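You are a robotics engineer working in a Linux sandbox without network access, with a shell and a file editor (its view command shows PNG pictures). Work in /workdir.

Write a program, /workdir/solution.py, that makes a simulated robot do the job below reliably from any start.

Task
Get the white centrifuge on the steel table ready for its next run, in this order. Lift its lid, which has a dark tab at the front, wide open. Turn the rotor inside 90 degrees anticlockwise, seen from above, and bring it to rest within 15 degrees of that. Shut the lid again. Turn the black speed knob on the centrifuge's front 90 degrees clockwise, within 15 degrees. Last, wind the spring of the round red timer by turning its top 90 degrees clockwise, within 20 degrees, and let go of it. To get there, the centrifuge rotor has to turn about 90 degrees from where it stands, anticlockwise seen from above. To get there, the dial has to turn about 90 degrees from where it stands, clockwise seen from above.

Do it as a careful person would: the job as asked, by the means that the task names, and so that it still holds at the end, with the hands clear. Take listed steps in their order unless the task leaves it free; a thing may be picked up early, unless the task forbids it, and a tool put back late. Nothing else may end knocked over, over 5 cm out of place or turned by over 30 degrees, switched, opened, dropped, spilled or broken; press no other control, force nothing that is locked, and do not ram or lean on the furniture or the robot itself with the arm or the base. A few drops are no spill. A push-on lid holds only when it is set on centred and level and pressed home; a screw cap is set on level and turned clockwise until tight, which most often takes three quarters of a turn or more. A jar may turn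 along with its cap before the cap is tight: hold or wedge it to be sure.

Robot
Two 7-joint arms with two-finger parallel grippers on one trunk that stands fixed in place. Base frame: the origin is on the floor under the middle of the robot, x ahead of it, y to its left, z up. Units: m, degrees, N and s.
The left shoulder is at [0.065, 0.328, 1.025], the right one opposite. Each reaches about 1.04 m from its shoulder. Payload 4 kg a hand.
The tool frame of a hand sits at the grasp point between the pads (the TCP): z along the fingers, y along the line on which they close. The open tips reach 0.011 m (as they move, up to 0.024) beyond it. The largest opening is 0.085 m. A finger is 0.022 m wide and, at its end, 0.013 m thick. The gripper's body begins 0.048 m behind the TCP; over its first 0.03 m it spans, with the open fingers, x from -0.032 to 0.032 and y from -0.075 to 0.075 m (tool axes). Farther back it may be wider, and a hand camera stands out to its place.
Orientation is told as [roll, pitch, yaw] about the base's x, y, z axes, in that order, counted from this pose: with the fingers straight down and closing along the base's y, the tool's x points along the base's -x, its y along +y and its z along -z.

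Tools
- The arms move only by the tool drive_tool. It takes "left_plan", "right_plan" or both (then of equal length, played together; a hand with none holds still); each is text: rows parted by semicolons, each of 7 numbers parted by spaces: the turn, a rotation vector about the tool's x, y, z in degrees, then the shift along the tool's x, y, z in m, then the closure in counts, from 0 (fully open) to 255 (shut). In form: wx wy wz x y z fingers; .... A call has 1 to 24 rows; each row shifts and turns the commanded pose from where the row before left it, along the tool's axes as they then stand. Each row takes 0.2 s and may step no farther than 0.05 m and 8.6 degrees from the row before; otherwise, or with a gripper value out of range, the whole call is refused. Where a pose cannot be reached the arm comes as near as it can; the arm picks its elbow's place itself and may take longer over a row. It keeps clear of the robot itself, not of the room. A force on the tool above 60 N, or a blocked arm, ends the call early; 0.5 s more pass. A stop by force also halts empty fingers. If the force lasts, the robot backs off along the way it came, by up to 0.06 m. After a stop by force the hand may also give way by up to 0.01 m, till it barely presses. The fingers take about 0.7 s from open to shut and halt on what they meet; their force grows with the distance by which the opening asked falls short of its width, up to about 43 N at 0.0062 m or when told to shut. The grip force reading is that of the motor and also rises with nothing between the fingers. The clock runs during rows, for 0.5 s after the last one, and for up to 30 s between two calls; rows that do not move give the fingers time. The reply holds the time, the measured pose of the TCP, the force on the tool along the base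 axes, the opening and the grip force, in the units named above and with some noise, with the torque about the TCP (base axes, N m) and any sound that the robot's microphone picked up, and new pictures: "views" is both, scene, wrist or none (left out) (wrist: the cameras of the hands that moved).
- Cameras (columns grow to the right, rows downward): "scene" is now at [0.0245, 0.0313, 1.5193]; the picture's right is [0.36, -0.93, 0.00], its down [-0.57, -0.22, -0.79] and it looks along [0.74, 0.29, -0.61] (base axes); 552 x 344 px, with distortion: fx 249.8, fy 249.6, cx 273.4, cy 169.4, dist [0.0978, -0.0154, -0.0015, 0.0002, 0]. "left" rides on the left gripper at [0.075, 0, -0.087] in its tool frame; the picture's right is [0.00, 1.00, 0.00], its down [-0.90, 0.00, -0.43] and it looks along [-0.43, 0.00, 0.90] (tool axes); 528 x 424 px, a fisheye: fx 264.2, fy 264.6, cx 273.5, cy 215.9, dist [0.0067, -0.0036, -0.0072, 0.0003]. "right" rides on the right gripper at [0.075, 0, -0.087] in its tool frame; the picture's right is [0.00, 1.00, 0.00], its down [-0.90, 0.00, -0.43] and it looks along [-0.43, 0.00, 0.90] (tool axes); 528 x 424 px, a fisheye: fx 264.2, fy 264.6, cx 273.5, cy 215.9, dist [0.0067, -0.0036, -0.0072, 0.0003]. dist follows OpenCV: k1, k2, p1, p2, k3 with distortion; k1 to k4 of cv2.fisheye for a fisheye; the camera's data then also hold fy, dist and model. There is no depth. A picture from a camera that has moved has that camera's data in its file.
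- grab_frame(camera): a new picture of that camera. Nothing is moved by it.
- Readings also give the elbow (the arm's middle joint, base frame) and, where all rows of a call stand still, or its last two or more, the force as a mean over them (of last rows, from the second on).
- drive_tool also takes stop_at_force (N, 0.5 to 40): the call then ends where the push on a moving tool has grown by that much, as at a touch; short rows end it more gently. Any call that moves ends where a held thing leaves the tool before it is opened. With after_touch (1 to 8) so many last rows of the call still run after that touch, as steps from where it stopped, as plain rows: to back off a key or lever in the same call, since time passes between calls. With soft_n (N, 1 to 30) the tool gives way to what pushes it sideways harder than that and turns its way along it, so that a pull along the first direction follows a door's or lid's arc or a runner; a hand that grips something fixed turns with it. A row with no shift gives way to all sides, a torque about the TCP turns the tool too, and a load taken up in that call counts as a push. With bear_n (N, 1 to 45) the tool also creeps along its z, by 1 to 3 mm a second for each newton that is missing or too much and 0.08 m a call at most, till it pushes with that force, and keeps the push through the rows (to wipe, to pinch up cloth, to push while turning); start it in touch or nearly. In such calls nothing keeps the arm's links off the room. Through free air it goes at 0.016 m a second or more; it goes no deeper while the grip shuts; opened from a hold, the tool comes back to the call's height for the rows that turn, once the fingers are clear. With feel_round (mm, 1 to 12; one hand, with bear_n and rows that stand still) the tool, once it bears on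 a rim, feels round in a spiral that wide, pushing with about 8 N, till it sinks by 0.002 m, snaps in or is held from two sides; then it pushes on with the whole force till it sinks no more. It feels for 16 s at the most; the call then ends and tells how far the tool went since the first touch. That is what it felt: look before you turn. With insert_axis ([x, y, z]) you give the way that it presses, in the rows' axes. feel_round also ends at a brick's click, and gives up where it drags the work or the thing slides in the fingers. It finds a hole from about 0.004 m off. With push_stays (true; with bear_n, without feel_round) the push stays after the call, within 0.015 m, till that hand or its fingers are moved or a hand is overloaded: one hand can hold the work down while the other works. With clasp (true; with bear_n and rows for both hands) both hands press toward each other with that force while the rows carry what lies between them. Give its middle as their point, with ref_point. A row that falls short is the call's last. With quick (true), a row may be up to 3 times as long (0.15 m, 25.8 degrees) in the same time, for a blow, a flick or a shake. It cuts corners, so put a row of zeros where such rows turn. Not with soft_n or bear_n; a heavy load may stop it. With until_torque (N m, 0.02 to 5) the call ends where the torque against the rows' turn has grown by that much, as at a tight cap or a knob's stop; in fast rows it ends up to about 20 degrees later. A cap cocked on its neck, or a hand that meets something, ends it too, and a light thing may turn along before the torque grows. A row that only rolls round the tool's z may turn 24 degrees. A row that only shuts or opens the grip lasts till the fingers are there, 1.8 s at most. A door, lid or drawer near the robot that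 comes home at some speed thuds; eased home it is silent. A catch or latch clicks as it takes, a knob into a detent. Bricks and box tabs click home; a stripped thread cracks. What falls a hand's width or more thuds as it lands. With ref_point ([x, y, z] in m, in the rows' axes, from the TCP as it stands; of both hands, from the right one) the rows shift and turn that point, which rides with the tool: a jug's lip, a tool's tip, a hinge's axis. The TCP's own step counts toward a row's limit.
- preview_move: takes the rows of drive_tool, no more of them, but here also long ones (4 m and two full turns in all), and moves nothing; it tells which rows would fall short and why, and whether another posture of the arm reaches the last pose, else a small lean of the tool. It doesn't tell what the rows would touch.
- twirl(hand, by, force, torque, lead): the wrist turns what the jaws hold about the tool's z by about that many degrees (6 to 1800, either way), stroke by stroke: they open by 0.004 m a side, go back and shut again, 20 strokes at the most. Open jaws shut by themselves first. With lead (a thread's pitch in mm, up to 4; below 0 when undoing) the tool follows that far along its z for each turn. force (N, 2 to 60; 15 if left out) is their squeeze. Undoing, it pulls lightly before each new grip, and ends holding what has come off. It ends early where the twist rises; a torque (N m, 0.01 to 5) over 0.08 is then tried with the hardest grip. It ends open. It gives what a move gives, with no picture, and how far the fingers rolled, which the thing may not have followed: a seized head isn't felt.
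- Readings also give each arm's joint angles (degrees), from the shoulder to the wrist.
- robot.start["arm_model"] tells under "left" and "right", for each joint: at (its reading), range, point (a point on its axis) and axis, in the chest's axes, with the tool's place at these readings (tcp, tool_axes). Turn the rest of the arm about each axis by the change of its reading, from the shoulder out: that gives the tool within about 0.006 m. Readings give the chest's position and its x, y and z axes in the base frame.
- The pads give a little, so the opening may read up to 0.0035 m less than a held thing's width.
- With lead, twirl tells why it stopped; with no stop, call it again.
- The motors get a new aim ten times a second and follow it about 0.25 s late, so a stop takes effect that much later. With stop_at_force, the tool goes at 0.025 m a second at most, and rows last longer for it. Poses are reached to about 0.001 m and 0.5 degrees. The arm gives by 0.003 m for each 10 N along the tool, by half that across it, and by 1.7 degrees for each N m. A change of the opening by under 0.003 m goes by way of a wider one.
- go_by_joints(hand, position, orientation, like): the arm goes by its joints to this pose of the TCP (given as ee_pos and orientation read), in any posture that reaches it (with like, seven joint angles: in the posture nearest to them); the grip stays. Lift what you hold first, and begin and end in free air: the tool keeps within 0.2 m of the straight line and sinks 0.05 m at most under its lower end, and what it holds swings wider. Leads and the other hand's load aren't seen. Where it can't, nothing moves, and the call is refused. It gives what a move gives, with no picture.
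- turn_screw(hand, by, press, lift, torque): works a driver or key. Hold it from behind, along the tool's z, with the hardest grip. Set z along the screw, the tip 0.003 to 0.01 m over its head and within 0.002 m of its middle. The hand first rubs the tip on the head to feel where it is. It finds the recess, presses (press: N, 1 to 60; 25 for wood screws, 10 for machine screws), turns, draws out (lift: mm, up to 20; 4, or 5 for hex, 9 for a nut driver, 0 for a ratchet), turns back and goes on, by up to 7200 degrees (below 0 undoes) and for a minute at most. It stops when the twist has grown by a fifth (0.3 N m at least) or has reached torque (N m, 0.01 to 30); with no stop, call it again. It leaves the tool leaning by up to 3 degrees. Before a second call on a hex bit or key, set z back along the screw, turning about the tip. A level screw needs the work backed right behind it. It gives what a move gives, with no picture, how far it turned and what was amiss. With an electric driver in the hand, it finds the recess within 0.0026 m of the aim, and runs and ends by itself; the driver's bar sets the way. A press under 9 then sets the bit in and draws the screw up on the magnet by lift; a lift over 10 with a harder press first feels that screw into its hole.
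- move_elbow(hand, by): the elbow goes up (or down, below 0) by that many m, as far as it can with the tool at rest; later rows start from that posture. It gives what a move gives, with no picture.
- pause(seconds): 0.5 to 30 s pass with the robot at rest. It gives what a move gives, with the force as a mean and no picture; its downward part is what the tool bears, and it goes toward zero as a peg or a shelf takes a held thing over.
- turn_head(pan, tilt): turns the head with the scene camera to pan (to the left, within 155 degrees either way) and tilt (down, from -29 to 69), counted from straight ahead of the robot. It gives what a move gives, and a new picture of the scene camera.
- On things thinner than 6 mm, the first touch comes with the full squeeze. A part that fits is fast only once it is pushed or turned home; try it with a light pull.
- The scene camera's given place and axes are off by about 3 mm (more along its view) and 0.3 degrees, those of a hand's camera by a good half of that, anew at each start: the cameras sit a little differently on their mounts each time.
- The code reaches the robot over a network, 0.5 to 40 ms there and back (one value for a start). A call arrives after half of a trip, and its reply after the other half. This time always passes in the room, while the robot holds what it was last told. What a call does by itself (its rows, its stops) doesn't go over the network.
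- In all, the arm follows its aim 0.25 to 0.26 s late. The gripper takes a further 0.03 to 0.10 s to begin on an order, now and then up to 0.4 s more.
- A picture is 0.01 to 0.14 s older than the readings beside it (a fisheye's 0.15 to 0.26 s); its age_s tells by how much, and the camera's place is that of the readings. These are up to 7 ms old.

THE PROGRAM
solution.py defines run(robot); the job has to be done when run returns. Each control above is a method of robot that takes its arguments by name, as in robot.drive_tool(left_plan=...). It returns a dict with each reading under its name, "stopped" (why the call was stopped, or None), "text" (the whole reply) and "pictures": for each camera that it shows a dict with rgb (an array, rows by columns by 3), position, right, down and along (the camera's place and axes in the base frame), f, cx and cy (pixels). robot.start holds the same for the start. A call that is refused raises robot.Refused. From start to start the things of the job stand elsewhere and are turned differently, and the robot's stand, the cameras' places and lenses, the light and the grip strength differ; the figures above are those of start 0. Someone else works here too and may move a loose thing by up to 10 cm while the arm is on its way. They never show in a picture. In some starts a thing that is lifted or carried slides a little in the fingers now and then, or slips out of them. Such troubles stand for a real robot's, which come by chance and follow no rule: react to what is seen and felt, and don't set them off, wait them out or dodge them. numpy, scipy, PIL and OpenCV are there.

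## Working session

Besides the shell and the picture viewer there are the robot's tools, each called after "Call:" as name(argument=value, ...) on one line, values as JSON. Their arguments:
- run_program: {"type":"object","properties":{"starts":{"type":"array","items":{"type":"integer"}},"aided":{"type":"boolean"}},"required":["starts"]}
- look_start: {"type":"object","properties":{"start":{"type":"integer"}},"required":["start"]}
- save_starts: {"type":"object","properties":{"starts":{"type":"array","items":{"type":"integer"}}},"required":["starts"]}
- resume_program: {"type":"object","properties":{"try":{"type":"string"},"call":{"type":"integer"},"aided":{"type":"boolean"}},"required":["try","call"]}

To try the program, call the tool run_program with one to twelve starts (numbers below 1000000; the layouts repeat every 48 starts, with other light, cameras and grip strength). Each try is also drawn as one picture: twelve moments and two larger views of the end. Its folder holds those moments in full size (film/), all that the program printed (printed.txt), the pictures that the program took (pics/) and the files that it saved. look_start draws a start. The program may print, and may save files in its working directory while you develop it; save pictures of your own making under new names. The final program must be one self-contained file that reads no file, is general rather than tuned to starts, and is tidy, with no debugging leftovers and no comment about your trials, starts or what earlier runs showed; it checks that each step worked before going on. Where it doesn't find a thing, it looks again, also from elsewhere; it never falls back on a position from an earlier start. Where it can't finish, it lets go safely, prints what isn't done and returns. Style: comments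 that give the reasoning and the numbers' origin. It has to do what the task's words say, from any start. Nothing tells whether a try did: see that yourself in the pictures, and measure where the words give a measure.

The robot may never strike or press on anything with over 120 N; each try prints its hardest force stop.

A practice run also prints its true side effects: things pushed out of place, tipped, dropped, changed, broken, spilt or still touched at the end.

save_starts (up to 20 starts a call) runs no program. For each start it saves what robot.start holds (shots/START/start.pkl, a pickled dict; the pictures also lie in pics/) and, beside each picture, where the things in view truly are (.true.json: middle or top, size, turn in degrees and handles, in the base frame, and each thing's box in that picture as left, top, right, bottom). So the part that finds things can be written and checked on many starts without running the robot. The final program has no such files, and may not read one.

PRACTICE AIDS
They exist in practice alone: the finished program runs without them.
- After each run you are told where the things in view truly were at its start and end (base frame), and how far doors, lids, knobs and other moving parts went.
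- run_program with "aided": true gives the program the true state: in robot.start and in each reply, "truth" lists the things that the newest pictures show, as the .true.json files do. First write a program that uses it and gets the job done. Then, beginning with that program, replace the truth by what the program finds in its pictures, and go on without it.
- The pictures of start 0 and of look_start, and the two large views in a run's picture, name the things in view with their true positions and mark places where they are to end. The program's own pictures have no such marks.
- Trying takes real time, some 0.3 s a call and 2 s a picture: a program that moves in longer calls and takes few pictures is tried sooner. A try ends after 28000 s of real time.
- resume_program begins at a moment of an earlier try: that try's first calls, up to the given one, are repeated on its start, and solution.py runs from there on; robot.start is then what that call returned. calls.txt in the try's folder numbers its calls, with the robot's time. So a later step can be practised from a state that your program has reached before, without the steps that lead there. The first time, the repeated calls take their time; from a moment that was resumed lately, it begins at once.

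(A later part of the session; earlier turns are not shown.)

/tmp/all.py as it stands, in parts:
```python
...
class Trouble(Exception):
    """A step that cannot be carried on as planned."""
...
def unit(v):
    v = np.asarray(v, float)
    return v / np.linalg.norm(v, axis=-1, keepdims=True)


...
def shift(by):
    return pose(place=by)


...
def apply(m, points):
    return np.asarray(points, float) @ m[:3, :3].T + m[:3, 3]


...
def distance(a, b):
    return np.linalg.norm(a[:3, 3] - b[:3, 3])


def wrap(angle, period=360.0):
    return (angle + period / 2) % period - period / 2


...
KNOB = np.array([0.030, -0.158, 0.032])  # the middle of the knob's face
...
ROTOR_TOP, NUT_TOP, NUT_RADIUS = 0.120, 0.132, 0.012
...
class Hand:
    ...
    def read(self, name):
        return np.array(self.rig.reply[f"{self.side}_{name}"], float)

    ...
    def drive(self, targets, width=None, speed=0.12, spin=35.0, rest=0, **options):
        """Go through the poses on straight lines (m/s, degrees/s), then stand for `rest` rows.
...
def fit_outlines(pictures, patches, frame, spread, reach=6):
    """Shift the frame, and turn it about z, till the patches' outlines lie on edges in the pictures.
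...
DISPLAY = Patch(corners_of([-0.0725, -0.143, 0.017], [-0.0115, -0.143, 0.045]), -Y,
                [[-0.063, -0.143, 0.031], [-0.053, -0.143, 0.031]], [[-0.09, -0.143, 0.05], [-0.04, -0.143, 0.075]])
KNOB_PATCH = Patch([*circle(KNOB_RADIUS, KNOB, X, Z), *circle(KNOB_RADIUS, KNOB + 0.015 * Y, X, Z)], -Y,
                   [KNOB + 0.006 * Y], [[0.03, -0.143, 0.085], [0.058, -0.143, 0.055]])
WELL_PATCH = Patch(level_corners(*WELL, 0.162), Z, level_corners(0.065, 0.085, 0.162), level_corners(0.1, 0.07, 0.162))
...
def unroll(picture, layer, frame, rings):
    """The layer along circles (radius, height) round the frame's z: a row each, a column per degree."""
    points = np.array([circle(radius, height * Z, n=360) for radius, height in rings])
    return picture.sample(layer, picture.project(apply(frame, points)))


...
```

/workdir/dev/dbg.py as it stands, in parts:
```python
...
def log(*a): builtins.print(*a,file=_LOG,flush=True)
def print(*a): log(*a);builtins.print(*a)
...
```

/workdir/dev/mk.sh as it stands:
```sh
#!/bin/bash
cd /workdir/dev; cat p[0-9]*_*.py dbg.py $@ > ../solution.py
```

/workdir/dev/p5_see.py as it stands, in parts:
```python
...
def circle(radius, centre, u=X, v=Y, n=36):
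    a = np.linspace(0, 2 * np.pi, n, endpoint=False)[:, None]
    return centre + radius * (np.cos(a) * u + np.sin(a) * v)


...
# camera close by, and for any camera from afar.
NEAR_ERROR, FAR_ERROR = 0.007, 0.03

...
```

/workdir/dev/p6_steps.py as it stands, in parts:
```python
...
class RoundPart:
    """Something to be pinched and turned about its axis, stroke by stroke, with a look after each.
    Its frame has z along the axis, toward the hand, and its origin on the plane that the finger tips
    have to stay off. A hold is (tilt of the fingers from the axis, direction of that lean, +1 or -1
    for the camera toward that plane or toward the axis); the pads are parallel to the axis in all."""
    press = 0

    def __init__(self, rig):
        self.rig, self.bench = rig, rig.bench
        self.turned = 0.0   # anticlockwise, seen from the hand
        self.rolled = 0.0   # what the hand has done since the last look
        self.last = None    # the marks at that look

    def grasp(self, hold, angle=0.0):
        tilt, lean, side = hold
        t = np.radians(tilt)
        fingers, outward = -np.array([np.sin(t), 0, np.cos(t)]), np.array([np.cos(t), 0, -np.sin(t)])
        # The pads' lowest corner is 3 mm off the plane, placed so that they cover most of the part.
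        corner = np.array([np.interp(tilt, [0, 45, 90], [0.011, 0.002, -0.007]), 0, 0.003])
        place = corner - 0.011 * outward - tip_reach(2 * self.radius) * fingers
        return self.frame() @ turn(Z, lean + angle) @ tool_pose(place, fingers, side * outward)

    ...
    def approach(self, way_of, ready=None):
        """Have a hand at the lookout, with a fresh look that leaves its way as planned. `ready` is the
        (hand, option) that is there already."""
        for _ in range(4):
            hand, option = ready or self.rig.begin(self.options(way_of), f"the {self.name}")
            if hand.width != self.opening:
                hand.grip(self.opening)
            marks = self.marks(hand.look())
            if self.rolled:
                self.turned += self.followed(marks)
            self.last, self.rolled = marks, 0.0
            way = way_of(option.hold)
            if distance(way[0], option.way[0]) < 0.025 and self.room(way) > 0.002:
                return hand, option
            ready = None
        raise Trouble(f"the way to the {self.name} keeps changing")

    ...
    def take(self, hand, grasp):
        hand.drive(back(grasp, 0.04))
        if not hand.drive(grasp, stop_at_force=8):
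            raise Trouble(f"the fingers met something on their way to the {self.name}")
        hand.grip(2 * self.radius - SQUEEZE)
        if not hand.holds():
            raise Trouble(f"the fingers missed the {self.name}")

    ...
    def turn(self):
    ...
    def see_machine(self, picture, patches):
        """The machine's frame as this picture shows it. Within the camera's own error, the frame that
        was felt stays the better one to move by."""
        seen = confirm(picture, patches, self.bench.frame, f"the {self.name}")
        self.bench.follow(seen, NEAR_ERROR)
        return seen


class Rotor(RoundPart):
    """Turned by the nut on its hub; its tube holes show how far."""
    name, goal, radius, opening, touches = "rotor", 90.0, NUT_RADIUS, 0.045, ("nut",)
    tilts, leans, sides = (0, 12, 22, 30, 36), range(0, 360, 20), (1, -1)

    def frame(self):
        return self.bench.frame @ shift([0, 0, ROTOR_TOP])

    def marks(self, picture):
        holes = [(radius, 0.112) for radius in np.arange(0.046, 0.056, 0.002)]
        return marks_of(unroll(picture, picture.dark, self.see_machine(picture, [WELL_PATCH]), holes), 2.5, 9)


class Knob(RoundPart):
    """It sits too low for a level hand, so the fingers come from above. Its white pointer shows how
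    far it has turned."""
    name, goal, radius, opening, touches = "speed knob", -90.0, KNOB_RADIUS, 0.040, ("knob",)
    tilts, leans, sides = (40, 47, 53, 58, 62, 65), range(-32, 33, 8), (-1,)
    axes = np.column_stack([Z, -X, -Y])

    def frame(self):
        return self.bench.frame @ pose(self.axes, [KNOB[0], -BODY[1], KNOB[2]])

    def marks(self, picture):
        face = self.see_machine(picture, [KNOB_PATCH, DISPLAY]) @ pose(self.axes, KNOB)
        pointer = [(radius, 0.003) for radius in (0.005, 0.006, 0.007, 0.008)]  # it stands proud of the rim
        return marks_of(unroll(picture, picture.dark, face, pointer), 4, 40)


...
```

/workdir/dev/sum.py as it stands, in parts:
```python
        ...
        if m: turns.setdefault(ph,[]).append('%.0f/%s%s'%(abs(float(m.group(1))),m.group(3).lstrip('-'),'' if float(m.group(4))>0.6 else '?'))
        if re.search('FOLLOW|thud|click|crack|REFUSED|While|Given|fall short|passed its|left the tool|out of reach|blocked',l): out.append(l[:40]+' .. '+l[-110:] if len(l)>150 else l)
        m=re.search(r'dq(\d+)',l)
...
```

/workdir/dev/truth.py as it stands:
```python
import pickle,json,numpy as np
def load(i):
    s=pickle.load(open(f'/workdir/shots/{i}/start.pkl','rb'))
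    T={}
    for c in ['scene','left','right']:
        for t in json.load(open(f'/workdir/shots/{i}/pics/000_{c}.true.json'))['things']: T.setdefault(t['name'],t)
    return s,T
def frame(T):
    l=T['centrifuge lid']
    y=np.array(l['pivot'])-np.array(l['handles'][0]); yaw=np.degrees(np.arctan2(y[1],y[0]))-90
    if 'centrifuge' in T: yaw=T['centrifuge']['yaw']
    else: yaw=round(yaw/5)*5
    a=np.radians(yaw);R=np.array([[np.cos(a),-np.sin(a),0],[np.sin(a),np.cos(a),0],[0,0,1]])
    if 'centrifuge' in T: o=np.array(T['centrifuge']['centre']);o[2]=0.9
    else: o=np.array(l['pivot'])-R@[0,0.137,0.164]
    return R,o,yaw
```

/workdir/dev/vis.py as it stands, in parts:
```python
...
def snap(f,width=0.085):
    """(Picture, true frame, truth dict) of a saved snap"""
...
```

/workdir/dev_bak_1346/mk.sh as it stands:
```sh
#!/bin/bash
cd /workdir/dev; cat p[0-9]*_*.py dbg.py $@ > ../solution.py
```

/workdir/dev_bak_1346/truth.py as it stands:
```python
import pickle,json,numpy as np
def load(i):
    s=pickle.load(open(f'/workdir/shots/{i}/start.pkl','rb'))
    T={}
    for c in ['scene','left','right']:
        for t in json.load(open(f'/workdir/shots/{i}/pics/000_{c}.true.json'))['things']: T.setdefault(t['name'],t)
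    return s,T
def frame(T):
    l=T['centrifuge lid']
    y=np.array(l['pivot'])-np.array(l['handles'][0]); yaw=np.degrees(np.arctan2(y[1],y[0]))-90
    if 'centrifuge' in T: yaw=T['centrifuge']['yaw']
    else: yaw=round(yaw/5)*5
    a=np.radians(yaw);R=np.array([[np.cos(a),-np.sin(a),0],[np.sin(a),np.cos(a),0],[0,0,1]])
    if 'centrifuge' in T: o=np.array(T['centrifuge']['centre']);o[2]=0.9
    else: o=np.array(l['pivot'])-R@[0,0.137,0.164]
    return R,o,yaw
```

View /tmp/m.png

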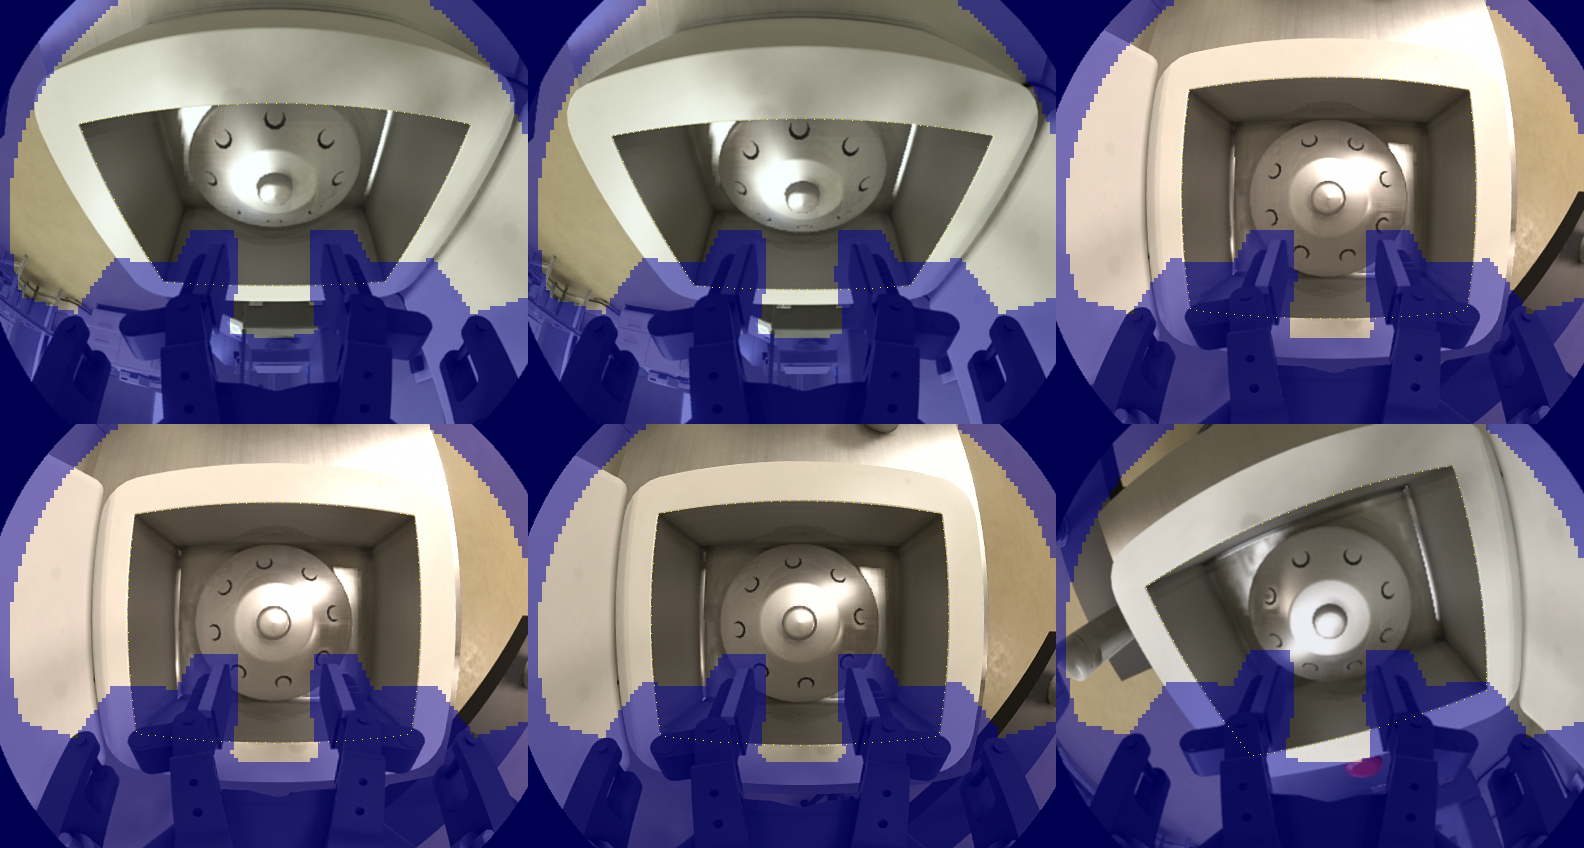

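```bash
cd /workdir/dev; cat > /tmp/r2.py <<'E'
exec(open('/workdir/dev/vis.py').read())
true={'029':{51:89.4,52:90.9,72:90.6,73:92.6,75:89.1,80:91.2,81:89.5,62:90.7,64:89.1,54:90.4,59:90.4,60:90.1},'032':{73:95.6,53:96.1,56:89.8,61:90.3,63:97.8,65:89.5,66:99.4,68:90.1,69:93.2,71:89.7,74:90.4,76:91.3}}
D=[];E=[]
for r in true:
  for s,a in true[r].items():
    L=[]
    for f in sorted(glob.glob('/workdir/runs/%s_start%d/s*.pkl'%(r,s))):
        P,F,T=snap(f)
        if not P.fisheye: continue
        v=apply(F,[0,0,.12])-P.place;k=apply(F,KNOB)-P.place
        if np.linalg.norm(v)<0.25 and unit(v)@P.axes[2]>0.97: pa=[WELL_PATCH]
        elif np.linalg.norm(k)<0.22 and unit(k)@P.axes[2]>0.98: pa=[KNOB_PATCH,DISPLAY]
        else: continue
        if (r,s)==('029',73) and len(pa)==2: continue
        G,sh=fit_outlines([P],pa,F,[0.006,0.006,0.004,0.01],12)
        e=G[:3,3]-F[:3,3];al=P.axes[2]
        E.append((len(pa),np.linalg.norm(e[:2]),np.linalg.norm((e-al*e[2]/al[2])[:2]),e@al,np.linalg.norm(e-al*(e@al))))
        if len(pa)==1: L.append((P,G))
    D.append((r,s,a,L))
E=np.array(E)
for k in (1,2): print(k,(np.percentile(np.abs(E[E[:,0]==k][:,1:]),[50,90,100],axis=0)*1e3).round(1).tolist())
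import cloudpickle
E
sed -i '$d' /tmp/r2.py; cat >> /tmp/r2.py <<'E'
def phase(P,G,h,r0,r1,ks):
    ridge=P.dark-cv2.morphologyEx(np.nan_to_num(P.dark,nan=9),cv2.MORPH_OPEN,np.ones((ks,ks)))
    rows=unroll(P,ridge,G,[(r,h) for r in np.arange(r0,r1,0.0005)])
    m=rows.mean(0);ok=np.isfinite(m);m=np.where(ok,m-np.nanmean(m),0)
    c=(m*np.exp(8j*np.radians(np.arange(360)))).sum();return np.degrees(np.angle(c))/8,abs(c)/np.abs(m).sum(),m,ok
for h,r0,r1,ks in [(0.112,0.044,0.058,5),(0.112,0.047,0.058,5),(0.110,0.046,0.060,5),(0.112,0.044,0.058,3),(0.108,0.046,0.060,5),(0.112,0.050,0.060,5)]:
    R=[[phase(P,G,h,r0,r1,ks)[:2] for P,G in (L[0],L[-1])] for r,s,a,L in D];R=np.array(R)
    e=wrap(R[:,1,0]-R[:,0,0]-[d[2] for d in D],45)
    print(h,r0,r1,ks,'first',R[:,0,0].round().astype(int),'\n   err',e.round(1),'q',R[...,1].min().round(2),np.median(R[...,1]).round(2))
pickle.dump([(r,s,a,[(P.d,G,P.dark) for P,G in L]) for r,s,a,L in D],open('/tmp/rot.pkl','wb'))
E
python3 /tmp/r2.py
```

```text
1 [[2.4, 2.2, 1.8, 2.1], [5.7, 5.9, 4.9, 4.0], [8.5, 6.5, 8.7, 4.7]]
2 [[1.8, 2.2, 1.3, 1.2], [3.7, 4.4, 3.4, 2.3], [6.1, 5.3, 6.1, 3.2]]
0.112 0.044 0.058 5 first [0 0 0 0 0 0 0 0 0 0 0 0 0 0 0 0 0 0 0 0 0 0 0 0] 
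   err [-0.2  0.2  0.3 -1.9  0.1  0.3 -0.2 -0.1 -0.1  0.1  0.3 -0.1  0.7 -0.4 -0.1 -0.1 -0.3  0.2 -0.2  0.1  0.1  0.1 -0.1 -0.2] q 0.48 0.59
0.112 0.047 0.058 5 first [0 0 0 0 0 0 0 0 0 0 0 0 0 0 0 0 0 0 0 0 0 0 0 0] 
   err [-0.4  0.2  0.4 -1.9  0.1  0.4 -0.4 -0.1 -0.1  0.1  0.4 -0.1  0.7 -0.5 -0.1 -0.  -0.5  0.3 -0.2  0.2  0.2  0.1 -0.1 -0. ] q 0.39 0.52
0.11 0.046 0.06 5 first [0 0 0 0 0 0 0 0 0 0 0 0 0 0 0 0 0 0 0 0 0 0 0 0] 
   err [-0.4  0.2  0.3 -2.   0.2  0.4 -0.2 -0.1 -0.1  0.1  0.4 -0.1  0.6 -0.5 -0.2  0.  -0.7  0.2 -0.2  0.2  0.1  0.1 -0.  -0.1] q 0.34 0.58
0.112 0.044 0.058 3 first [0 0 0 0 0 0 0 0 0 0 0 0 0 0 0 0 0 0 0 0 0 0 0 0] 
   err [-0.2 -0.   0.4 -2.1 -0.3  0.4 -0.2 -0.2  0.1  0.2  0.1 -0.3  0.6 -0.5 -0.1 -0.2 -0.1  0.1 -0.3  0.  -0.2  0.  -0.1 -0.1] q 0.47 0.57
0.108 0.046 0.06 5 first [ 0  0  0  0  0  0  0  0  0  0  0 -1  0  0 -1 -1  0  0  0  0 -1  0  0  0] 
   err [-0.4  0.2  0.4 -2.   0.1  0.4 -0.2 -0.1 -0.1  0.1  0.3  0.   0.7 -0.4 -0.2  0.2 -1.2  0.2 -0.2  0.2  0.2  0.  -0.  -0. ] q 0.25 0.57
0.112 0.05 0.06 5 first [-1  0 -1  0  0  0  1  0  0  0 -1  0  0  0  0  0  0  0  0  0 -1  0  0  0] 
   err [-0.1  0.1  0.7 -1.5 -0.   0.7 -0.4 -0.1  0.  -0.   0.2 -0.5 -0.  -0.9 -0.2 -0.2 -0.4  0.5 -0.3  0.1  0.1  0.2  0.1 -0.2] q 0.31 0.36
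```

```bash
cd /workdir/dev; cat > grips.py <<'E'
import sys,re,glob
for d in sorted(sum((glob.glob('/workdir/runs/%s_start*'%r) for r in sys.argv[1:]),[])):
    ph=None;G={}
    for l in open(d+'/log.txt'):
        m=re.match(r'PLAN the (rotor|speed knob|timer|lid)\S* ?\w* ?(\(.*?\))?',l)
        if m: ph=m.group(1)[0]+(m.group(2) or '').replace(' ','')
        m=re.search(r'w(\d+\.\d) g(\d+)',l)
        if m and ph and ph[0] in 'rs' and float(m.group(1))<30: G.setdefault(ph,[]).append('%s/%s'%m.groups())
    print(d.split('/')[-1][-11:],' | '.join(k+' '+' '.join(v[1::2]) for k,v in G.items()))
E
python3 grips.py 029 032
```

```text
029_start51 r(22,180,1) 23.0/27 22.8/27 23.0/34 | s(47,8,-1) 23.2/44 23.3/41 23.2/40
029_start52 r(0,20,1) 24.3/19 24.7/18 22.3/13 | s(58,24,-1) 23.2/18 23.3/14 23.2/17
029_start54 r(12,180,-1) 23.0/25 22.4/25 23.4/34 | s(53,8,-1) 23.3/42 23.1/42 22.7/34
029_start59 r(12,200,-1) 23.5/24 23.4/24 23.2/24 | s(62,-24,-1) 23.2/25 23.6/24 23.6/25
029_start60 r(22,180,1) 23.2/23 22.6/18 23.9/30 | s(53,16,-1) 23.5/28 23.0/30 23.4/31
029_start62 r(12,280,-1) 24.1/27 24.4/25 23.2/21 | s(58,-16,-1) 23.6/28 23.2/24 23.1/24
029_start64 r(12,200,-1) 23.6/18 23.0/19 23.2/19 | s(62,-24,-1) 22.9/23 23.5/25 23.1/22
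029_start72 r(12,180,-1) 23.3/25 23.1/24 23.5/25 | s(53,8,-1) 23.3/26 23.2/25 23.1/26
029_start73 r(0,340,-1) 24.3/37 23.9/35 23.9/34
029_start75 r(12,260,-1) 24.0/24 23.7/27 23.6/21 | s(58,-16,-1) 23.5/27 23.2/27 23.2/26
029_start80 r(12,160,1) 22.0/28 23.7/35 22.9/32 | s(47,-8,-1) 22.7/37 23.1/36 22.9/36
029_start81 r(12,300,-1) 23.5/28 23.5/27 22.4/26 | s(58,-16,-1) 23.4/29 23.1/28 23.2/28
032_start53 r(22,180,-1) 22.9/11 22.3/11 23.1/15 | s(47,0,-1) 22.9/16 23.0/16 22.9/16
032_start56 r(22,180,1) 23.2/35 22.4/35 23.6/35 | s(47,8,-1) 23.3/37 22.8/36 23.3/36
032_start61 r(22,180,1) 21.6/20 22.7/33 23.4/33 | s(47,8,-1) 22.9/34 22.3/34 22.2/34
032_start63 r(22,180,1) 20.3/11 21.0/14 22.2/14 | s(47,8,-1) 22.7/23 22.5/23 22.2/24
032_start65 r(12,260,-1) 24.0/20 23.2/15 23.7/20 | s(53,-16,-1) 23.3/19 23.0/19 22.9/20
032_start66 r(22,180,-1) 23.1/35 21.9/24 21.4/24 | s(53,16,-1) 23.3/41 22.6/41 23.3/40
032_start68 r(12,180,-1) 23.6/26 24.2/30 23.1/26 | s(47,0,-1) 22.7/27 23.1/30 23.5/27
032_start69 r(22,180,1) 23.0/17 23.2/18 23.3/17 | s(47,-8,-1) 23.3/21 23.1/22 23.0/21
032_start71 r(12,180,-1) 24.2/27 23.5/20 24.6/27 | s(53,8,-1) 23.0/24 22.6/21 23.0/25
032_start73 r(0,340,-1) 24.3/37 24.3/35 22.5/29 | s(62,-24,-1) 23.0/37 23.6/38 23.7/38
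032_start74 r(22,180,-1) 23.4/26 23.7/26 22.8/20 | s(47,-8,-1) 22.9/27 22.7/27 23.2/33
032_start76 r(22,180,1) 22.2/25 22.4/25 21.0/24 | s(47,8,-1) 23.2/36 22.5/35 22.6/35
```

```bash
cd /workdir/dev; python3 - <<'E'
def sub(f,a,b):
    s=open(f).read();assert s.count(a)==1,(f,a,s.count(a));open(f,'w').write(s.replace(a,b))
sub('p5_see.py','NEAR_ERROR, FAR_ERROR = 0.007, 0.03','NEAR_ERROR, FAR_ERROR = 0.012, 0.03')
sub('p6_steps.py','''    press = 0

''','''    clear, press = 0.003, 0  # how far the tips stay off that plane; how hard the hand bears down (N)

''')
sub('p6_steps.py','''        # The pads' lowest corner is 3 mm off the plane, placed so that they cover most of the part.
        corner = np.array([np.interp(tilt, [0, 45, 90], [0.011, 0.002, -0.007]), 0, 0.003])''',
'''        # The pads' lowest corner is placed so that they cover most of the part, even if it is 3 mm off.
        corner = np.array([np.interp(tilt, [0, 20, 45, 90], [0.011, 0.004, 0.002, -0.007]), 0, self.clear])''')
sub('p6_steps.py','''        if not hand.drive(grasp, stop_at_force=8):
''','''        if not hand.drive(grasp, stop_at_force=8):
            if distance(hand.aim, grasp) < 0.008:
                self.clear += 0.003  # the plane is nearer than it was seen
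''')
s=open('p6_steps.py').read()
a=s.index('class Rotor');b=s.index('class Knob')
s=s[:a]+'''class Rotor(RoundPart):
    """Turned by the nut on its hub, which is 12 mm high and rounded on top, so the tips go right down
    to the hub. A pinch that is 1 mm off centre turns it a tenth more or less than the hand, so the
    measure is the eight tube holes alone."""
    name, goal, radius, opening, touches = "rotor", 90.0, NUT_RADIUS, 0.045, ("nut",)
    tilts, leans, sides = (0, 12, 22, 30, 36), range(0, 360, 20), (1, -1)
    clear = 0.001

    def frame(self):
        return self.bench.frame @ shift([0, 0, ROTOR_TOP])

    def marks(self, picture):
        """The holes' angle, up to 45 degrees: the phase of the thin dark rims round their circle."""
        thin = picture.dark - cv2.morphologyEx(np.nan_to_num(picture.dark, nan=9), cv2.MORPH_OPEN, np.ones((5, 5)))
        holes = [(radius, 0.112) for radius in np.arange(0.044, 0.058, 0.0005)]
        rims = unroll(picture, thin, self.see_machine(picture, [WELL_PATCH]), holes).mean(axis=0)
        rims = np.nan_to_num(rims - np.nanmean(rims))
        wave = rims @ np.exp(8j * np.radians(np.arange(360)))
        if not abs(wave) > 0.25 * np.abs(rims).sum():
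            raise Trouble("the rotor's holes are not to be made out")
        return np.degrees(np.angle(wave)) / 8

    def followed(self, marks):
        middle = 0.6 * self.rolled  # of all that it may have done, from not following to overshooting
        return middle + wrap(marks - self.last - middle, 45)


'''+s[b:]
open('p6_steps.py','w').write(s)
open('dbg.py','a').write('''_rf=Rotor.followed
def _f4(s,m):
    r=_rf(s,m);log('TURN rolled %.1f -> %.1f; best %d 1.00, phase %.1f'%(s.rolled,r,round(r),m));return r
Rotor.followed=_f4
''')
E
./mk.sh; cat > /tmp/r3.py <<'E'
exec(open('/workdir/dev/vis.py').read())
Q=[]
for f in sorted(glob.glob('/workdir/runs/02[078]_start*/s*.pkl')+glob.glob('/workdir/runs/0[23][29]_start*/s*.pkl')):
    P,F,T=snap(f,0.045)
    v=apply(F,[0,0,.12])-P.place
    if not(P.fisheye and np.linalg.norm(v)<0.25 and unit(v)@P.axes[2]>0.97): continue
    G,sh=fit_outlines([P],[WELL_PATCH],F,[0.006,0.006,0.004,0.01],12)
    thin=P.dark-cv2.morphologyEx(np.nan_to_num(P.dark,nan=9),cv2.MORPH_OPEN,np.ones((5,5)))
    m=unroll(P,thin,G,[(r,0.112) for r in np.arange(0.044,0.058,0.0005)]).mean(0);n=np.isfinite(m).mean();m=np.nan_to_num(m-np.nanmean(m));c=m@np.exp(8j*np.radians(np.arange(360)))
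    Q.append((round(abs(c)/np.abs(m).sum(),2),round(n,2),round(sh[0],2),f[-20:]))
print(len(Q),sorted(Q)[:8],min(q[2] for q in Q))
E
python3 /tmp/r3.py
```

```text
170 [(np.float64(0.46), np.float64(1.0), np.float64(0.96), '/020_start3/s053.pkl'), (np.float64(0.46), np.float64(1.0), np.float64(0.97), '/027_start1/s057.pkl'), (np.float64(0.47), np.float64(1.0), np.float64(0.95), '032_start63/s091.pkl'), (np.float64(0.47), np.float64(1.0), np.float64(0.96), '/020_start3/s044.pkl'), (np.float64(0.47), np.float64(1.0), np.float64(0.96), '/020_start8/s053.pkl'), (np.float64(0.47), np.float64(1.0), np.float64(0.96), '028_start50/s057.pkl'), (np.float64(0.47), np.float64(1.0), np.float64(0.96), '029_start60/s057.pkl'), (np.float64(0.47), np.float64(1.0), np.float64(0.97), '028_start50/s048.pkl')] 0.92
```

```bash
cd /workdir/dev; python3 - <<'E'
def sub(f,a,b):
    s=open(f).read();assert s.count(a)==1,(f,a,s.count(a));open(f,'w').write(s.replace(a,b))
sub('p6_steps.py','''            if self.rolled:
''','''            if self.last is not None:
''')
E
cat > fault.py <<'E'
_once=set()
def once(k):
    if k in _once: return False
    _once.add(k);log('FAULT',k);return True
def nudge(b,x,y,a): b.frame=b.frame@shift([x,y,0])@turn(Z,a)
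_ol=open_lid
def open_lid(rig):
    if once('tab'): nudge(rig.bench,0.06,-0.02,8)
    _ol(rig)
_rt=RoundPart.turn
def _t2(s):
    if s.name=='rotor' and once('rotor'): nudge(s.bench,-0.025,-0.02,5)
    if s.name=='speed knob' and once('knob'): nudge(s.bench,0.01,-0.005,4)
    if s.name=='timer' and once('timer'): s.bench.timer=s.bench.timer+s.bench.frame[:3,:3]@[0.02,-0.075,0]
    _rt(s)
RoundPart.turn=_t2
_sl=shut_lid
def shut_lid(rig):
    if once('shut'): nudge(rig.bench,0.01,-0.045,-3)
    _sl(rig)
_st=RoundPart.stroke
def _s2(s,hand,hold,by):
    if s.name=='timer' and s.turned<-10 and once('timer2'): s.bench.timer=s.bench.timer+[0.025,0.025,0]
    _st(s,hand,hold,by)
RoundPart.stroke=_s2
E
./mk.sh fault.py; sed -i 's/FOLLOW|thud/FAULT|FOLLOW|thud/' sum.py
```

```text
(no output)
```

Call:
run_program(starts=[79,82,83,96,121])

```text
start 79: the program ran to its end; ended at 369 s after 270 calls; force stops 0; side effects: none; picture: runs/033_start79/film.png
truly, at the start (base frame, m): centrifuge lid middle [0.636, 0.141, 1.076], turned to -0.0 degrees (shut 0.0, open 100.0); centrifuge speed knob middle [0.552, 0.015, 0.932], turned to 0.0 degrees (shut 0.0, open 270.0); dial middle [0.663, -0.211, 0.948], turned to 0.0 degrees (shut 0.0, open 355.0); centrifuge middle [0.638, 0.143, 0.98], turned -45.0 degrees; lab timer middle [0.663, -0.211, 0.917], turned 158.0 degrees; centrifuge power button middle [0.594, -0.019, 0.926], slid to -0.0 (shut 0.0, open 0.002); centrifuge plug middle [0.805, 0.451, 1.1], turned -45.0 degrees; centrifuge cord middle [0.775, 0.385, 0.943]
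truly, at the end (base frame, m): centrifuge lid middle [0.636, 0.141, 1.076], turned to -0.0 degrees (shut 0.0, open 100.0); centrifuge speed knob middle [0.552, 0.015, 0.932], turned to 90.6 degrees (shut 0.0, open 270.0); dial middle [0.665, -0.21, 0.948], turned to 68.3 degrees (shut 0.0, open 355.0); lab timer middle [0.665, -0.21, 0.917], turned 149.0 degrees; centrifuge power button middle [0.594, -0.019, 0.926], slid to -0.0 (shut 0.0, open 0.002)
truly, parts that move: centrifuge lid turns from 0 (shut) to 100 (open) degrees: -0 at the start, -0 to 100 on the way, -0 at the end; centrifuge speed knob turns from 0 (shut) to 270 (open) degrees: 0 at the start, 0 to 91.1 on the way, 90.6 at the end; dial turns from 0 (shut) to 355 (open) degrees: 0 at the start, 0 to 69.9 on the way, 68.3 at the end; centrifuge power button slides from 0 (shut) to 2 (open) mm: -0 at the start, -0 to -0 on the way, -0 at the end; centrifuge rotor turns from 0 (shut) to 180 (open) degrees: 0 at the start, -0.2 to 92 on the way, 92 at the end; lab balance tare button slides from 0 (shut) to 2 (open) mm: -0 at the start, -0 to -0 on the way, -0 at the end
While opening the lid: the centrifuge is not where it was seen
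While turning the rotor: the rotor is not seen where it should be
While shutting the lid: the centrifuge has been moved
While turning the speed knob: the speed knob is not seen where it should be
While winding the timer: the fingers met something on their way to the timer
Done: rotor 92 degrees anticlockwise, speed knob 88 and timer 94 degrees clockwise, lid shut.

start 82: the program ran to its end; ended at 430 s after 298 calls; force stops 0; side effects: none; picture: runs/033_start82/film.png
truly, at the start (base frame, m): centrifuge lid middle [0.742, 0.176, 1.076], turned to -0.0 degrees (shut 0.0, open 100.0); centrifuge speed knob middle [0.658, 0.05, 0.932], turned to 0.0 degrees (shut 0.0, open 270.0); dial middle [0.87, -0.175, 0.948], turned to 0.0 degrees (shut 0.0, open 355.0); centrifuge middle [0.744, 0.178, 0.98], turned -45.0 degrees
truly, at the end (base frame, m): centrifuge lid middle [0.742, 0.176, 1.076], turned to -0.0 degrees (shut 0.0, open 100.0); centrifuge speed knob middle [0.658, 0.05, 0.932], turned to 89.7 degrees (shut 0.0, open 270.0); dial middle [0.874, -0.182, 0.948], turned to 87.0 degrees (shut 0.0, open 355.0)
truly, parts that move: centrifuge lid turns from 0 (shut) to 100 (open) degrees: -0 at the start, -0 to 100 on the way, -0 at the end; centrifuge speed knob turns from 0 (shut) to 270 (open) degrees: 0 at the start, 0 to 89.7 on the way, 89.7 at the end; dial turns from 0 (shut) to 355 (open) degrees: 0 at the start, 0 to 88.6 on the way, 87 at the end; centrifuge power button slides from 0 (shut) to 2 (open) mm: -0 at the start, -0 to -0 on the way, -0 at the end; centrifuge rotor turns from 0 (shut) to 180 (open) degrees: 0 at the start, 0 to 90.3 on the way, 90.3 at the end; lab balance side door slides from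 0 (shut) to 108 (open) mm: 0 at the start, 0 to 0 on the way, 0 at the end; lab balance tare button slides from 0 (shut) to 2 (open) mm: -0 at the start, -0 to -0 on the way, -0 at the end
While opening the lid: no arm has a clear way to the lid's tab
While turning the rotor: the rotor is not seen where it should be
While shutting the lid: the centrifuge has been moved
While shutting the lid: the shut lid's tab is not seen where it should be
While turning the speed knob: the speed knob is not seen where it should be
While winding the timer: the fingers missed the timer
Done: rotor 90 degrees anticlockwise, speed knob 90 and timer 94 degrees clockwise, lid shut.

start 83: the program ran to its end; ended at 415 s after 290 calls; force stops 0; side effects: none; picture: runs/033_start83/film.png
truly, at the start (base frame, m): centrifuge lid middle [0.707, 0.141, 1.076], turned to -0.0 degrees (shut 0.0, open 100.0); centrifuge speed knob middle [0.623, 0.015, 0.932], turned to 0.0 degrees (shut 0.0, open 270.0); dial middle [0.783, -0.242, 0.948], turned to 0.0 degrees (shut 0.0, open 355.0); centrifuge middle [0.709, 0.143, 0.98], turned -45.0 degrees
truly, at the end (base frame, m): centrifuge lid middle [0.707, 0.141, 1.076], turned to -0.0 degrees (shut 0.0, open 100.0); centrifuge speed knob middle [0.623, 0.015, 0.932], turned to 89.6 degrees (shut 0.0, open 270.0); dial middle [0.786, -0.241, 0.948], turned to 84.1 degrees (shut 0.0, open 355.0)
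truly, parts that move: centrifuge lid turns from 0 (shut) to 100 (open) degrees: -0 at the start, -0 to 100 on the way, -0 at the end; centrifuge speed knob turns from 0 (shut) to 270 (open) degrees: 0 at the start, 0 to 89.6 on the way, 89.6 at the end; dial turns from 0 (shut) to 355 (open) degrees: 0 at the start, 0 to 85.7 on the way, 84.1 at the end; centrifuge power button slides from 0 (shut) to 2 (open) mm: -0 at the start, -0 to -0 on the way, -0 at the end; centrifuge rotor turns from 0 (shut) to 180 (open) degrees: -0 at the start, -0 to 89.7 on the way, 89.7 at the end; lab balance tare button slides from 0 (shut) to 2 (open) mm: -0 at the start, -0 to -0 on the way, -0 at the end; lab balance side door slides from 0 (shut) to 108 (open) mm: 0 at the start, 0 to 0 on the way, 0 at the end
While opening the lid: the centrifuge is not where it was seen
While turning the rotor: the rotor is not seen where it should be
While shutting the lid: the centrifuge has been moved
While turning the speed knob: the speed knob is not seen where it should be
While winding the timer: the fingers missed the timer
Done: rotor 90 degrees anticlockwise, speed knob 91 and timer 93 degrees clockwise, lid shut.

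start 96: the program ran to its end; ended at 397 s after 295 calls; force stops 0; side effects: none; picture: runs/033_start96/film.png
truly, at the start (base frame, m): centrifuge lid middle [0.671, 0.176, 1.076], turned to -0.0 degrees (shut 0.0, open 100.0); centrifuge speed knob middle [0.587, 0.05, 0.932], turned to 0.0 degrees (shut 0.0, open 270.0); dial middle [0.572, -0.039, 0.948], turned to 0.0 degrees (shut 0.0, open 355.0); centrifuge middle [0.673, 0.178, 0.98], turned -45.0 degrees; lab timer middle [0.572, -0.039, 0.917], turned 169.0 degrees
truly, at the end (base frame, m): centrifuge lid middle [0.671, 0.176, 1.076], turned to -0.0 degrees (shut 0.0, open 100.0); centrifuge speed knob middle [0.587, 0.05, 0.932], turned to 90.5 degrees (shut 0.0, open 270.0); dial middle [0.575, -0.044, 0.948], turned to 88.8 degrees (shut 0.0, open 355.0); lab timer middle [0.575, -0.044, 0.917], turned 167.0 degrees
truly, parts that move: centrifuge lid turns from 0 (shut) to 100 (open) degrees: -0 at the start, -0 to 100 on the way, -0 at the end; centrifuge speed knob turns from 0 (shut) to 270 (open) degrees: 0 at the start, 0 to 90.5 on the way, 90.5 at the end; dial turns from 0 (shut) to 355 (open) degrees: 0 at the start, 0 to 90.2 on the way, 88.8 at the end; centrifuge power button slides from 0 (shut) to 2 (open) mm: -0 at the start, -0 to -0 on the way, -0 at the end; lab balance side door slides from 0 (shut) to 108 (open) mm: 0 at the start, 0 to 0 on the way, 0 at the end; centrifuge rotor turns from 0 (shut) to 180 (open) degrees: 0 at the start, -0.1 to 89.8 on the way, 89 at the end
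While opening the lid: the centrifuge is not where it was seen
While turning the rotor: the rotor is not seen where it should be
While shutting the lid: the centrifuge has been moved
While turning the speed knob: no arm has a clear way to the speed knob
While turning the speed knob: the fingers met something on their way to the speed knob
While winding the timer: the fingers missed the timer
Done: rotor 89 degrees anticlockwise, speed knob 89 and timer 94 degrees clockwise, lid shut.

start 121: the program ran to its end; ended at 419 s after 297 calls; force stops 0; side effects: none; picture: runs/033_start121/film.png
truly, at the start (base frame, m): centrifuge lid middle [0.549, -0.4, 1.076], turned to -0.0 degrees (shut 0.0, open 100.0); centrifuge speed knob middle [0.401, -0.43, 0.932], turned to 0.0 degrees (shut 0.0, open 270.0); dial middle [0.513, -0.666, 0.948], turned to 0.0 degrees (shut 0.0, open 355.0); lab timer middle [0.513, -0.666, 0.917], turned -81.0 degrees
truly, at the end (base frame, m): centrifuge lid middle [0.549, -0.4, 1.076], turned to -0.0 degrees (shut 0.0, open 100.0); centrifuge speed knob middle [0.401, -0.43, 0.932], turned to 90.0 degrees (shut 0.0, open 270.0); dial middle [0.516, -0.67, 0.948], turned to 88.2 degrees (shut 0.0, open 355.0); lab timer middle [0.516, -0.67, 0.917], turned -81.0 degrees
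truly, parts that move: centrifuge lid turns from 0 (shut) to 100 (open) degrees: -0 at the start, -0 to 100 on the way, -0 at the end; centrifuge speed knob turns from 0 (shut) to 270 (open) degrees: 0 at the start, 0 to 90 on the way, 90 at the end; dial turns from 0 (shut) to 355 (open) degrees: 0 at the start, 0 to 90.4 on the way, 88.2 at the end; centrifuge rotor turns from 0 (shut) to 180 (open) degrees: 0 at the start, -1.6 to 96.5 on the way, 90.5 at the end; centrifuge power button slides from 0 (shut) to 2 (open) mm: -0 at the start, -0 to -0 on the way, -0 at the end; lab balance tare button slides from 0 (shut) to 2 (open) mm: -0 at the start, -0 to -0 on the way, -0 at the end; lab balance side door slides from 0 (shut) to 108 (open) mm: 0 at the start, 0 to 0 on the way, 0 at the end
While opening the lid: the centrifuge is not where it was seen
While turning the rotor: the rotor is not seen where it should be
While shutting the lid: the centrifuge has been moved
While turning the speed knob: the speed knob is not seen where it should be
While winding the timer: the fingers missed the timer
Done: rotor 91 degrees anticlockwise, speed knob 88 and timer 94 degrees clockwise, lid shut.
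```

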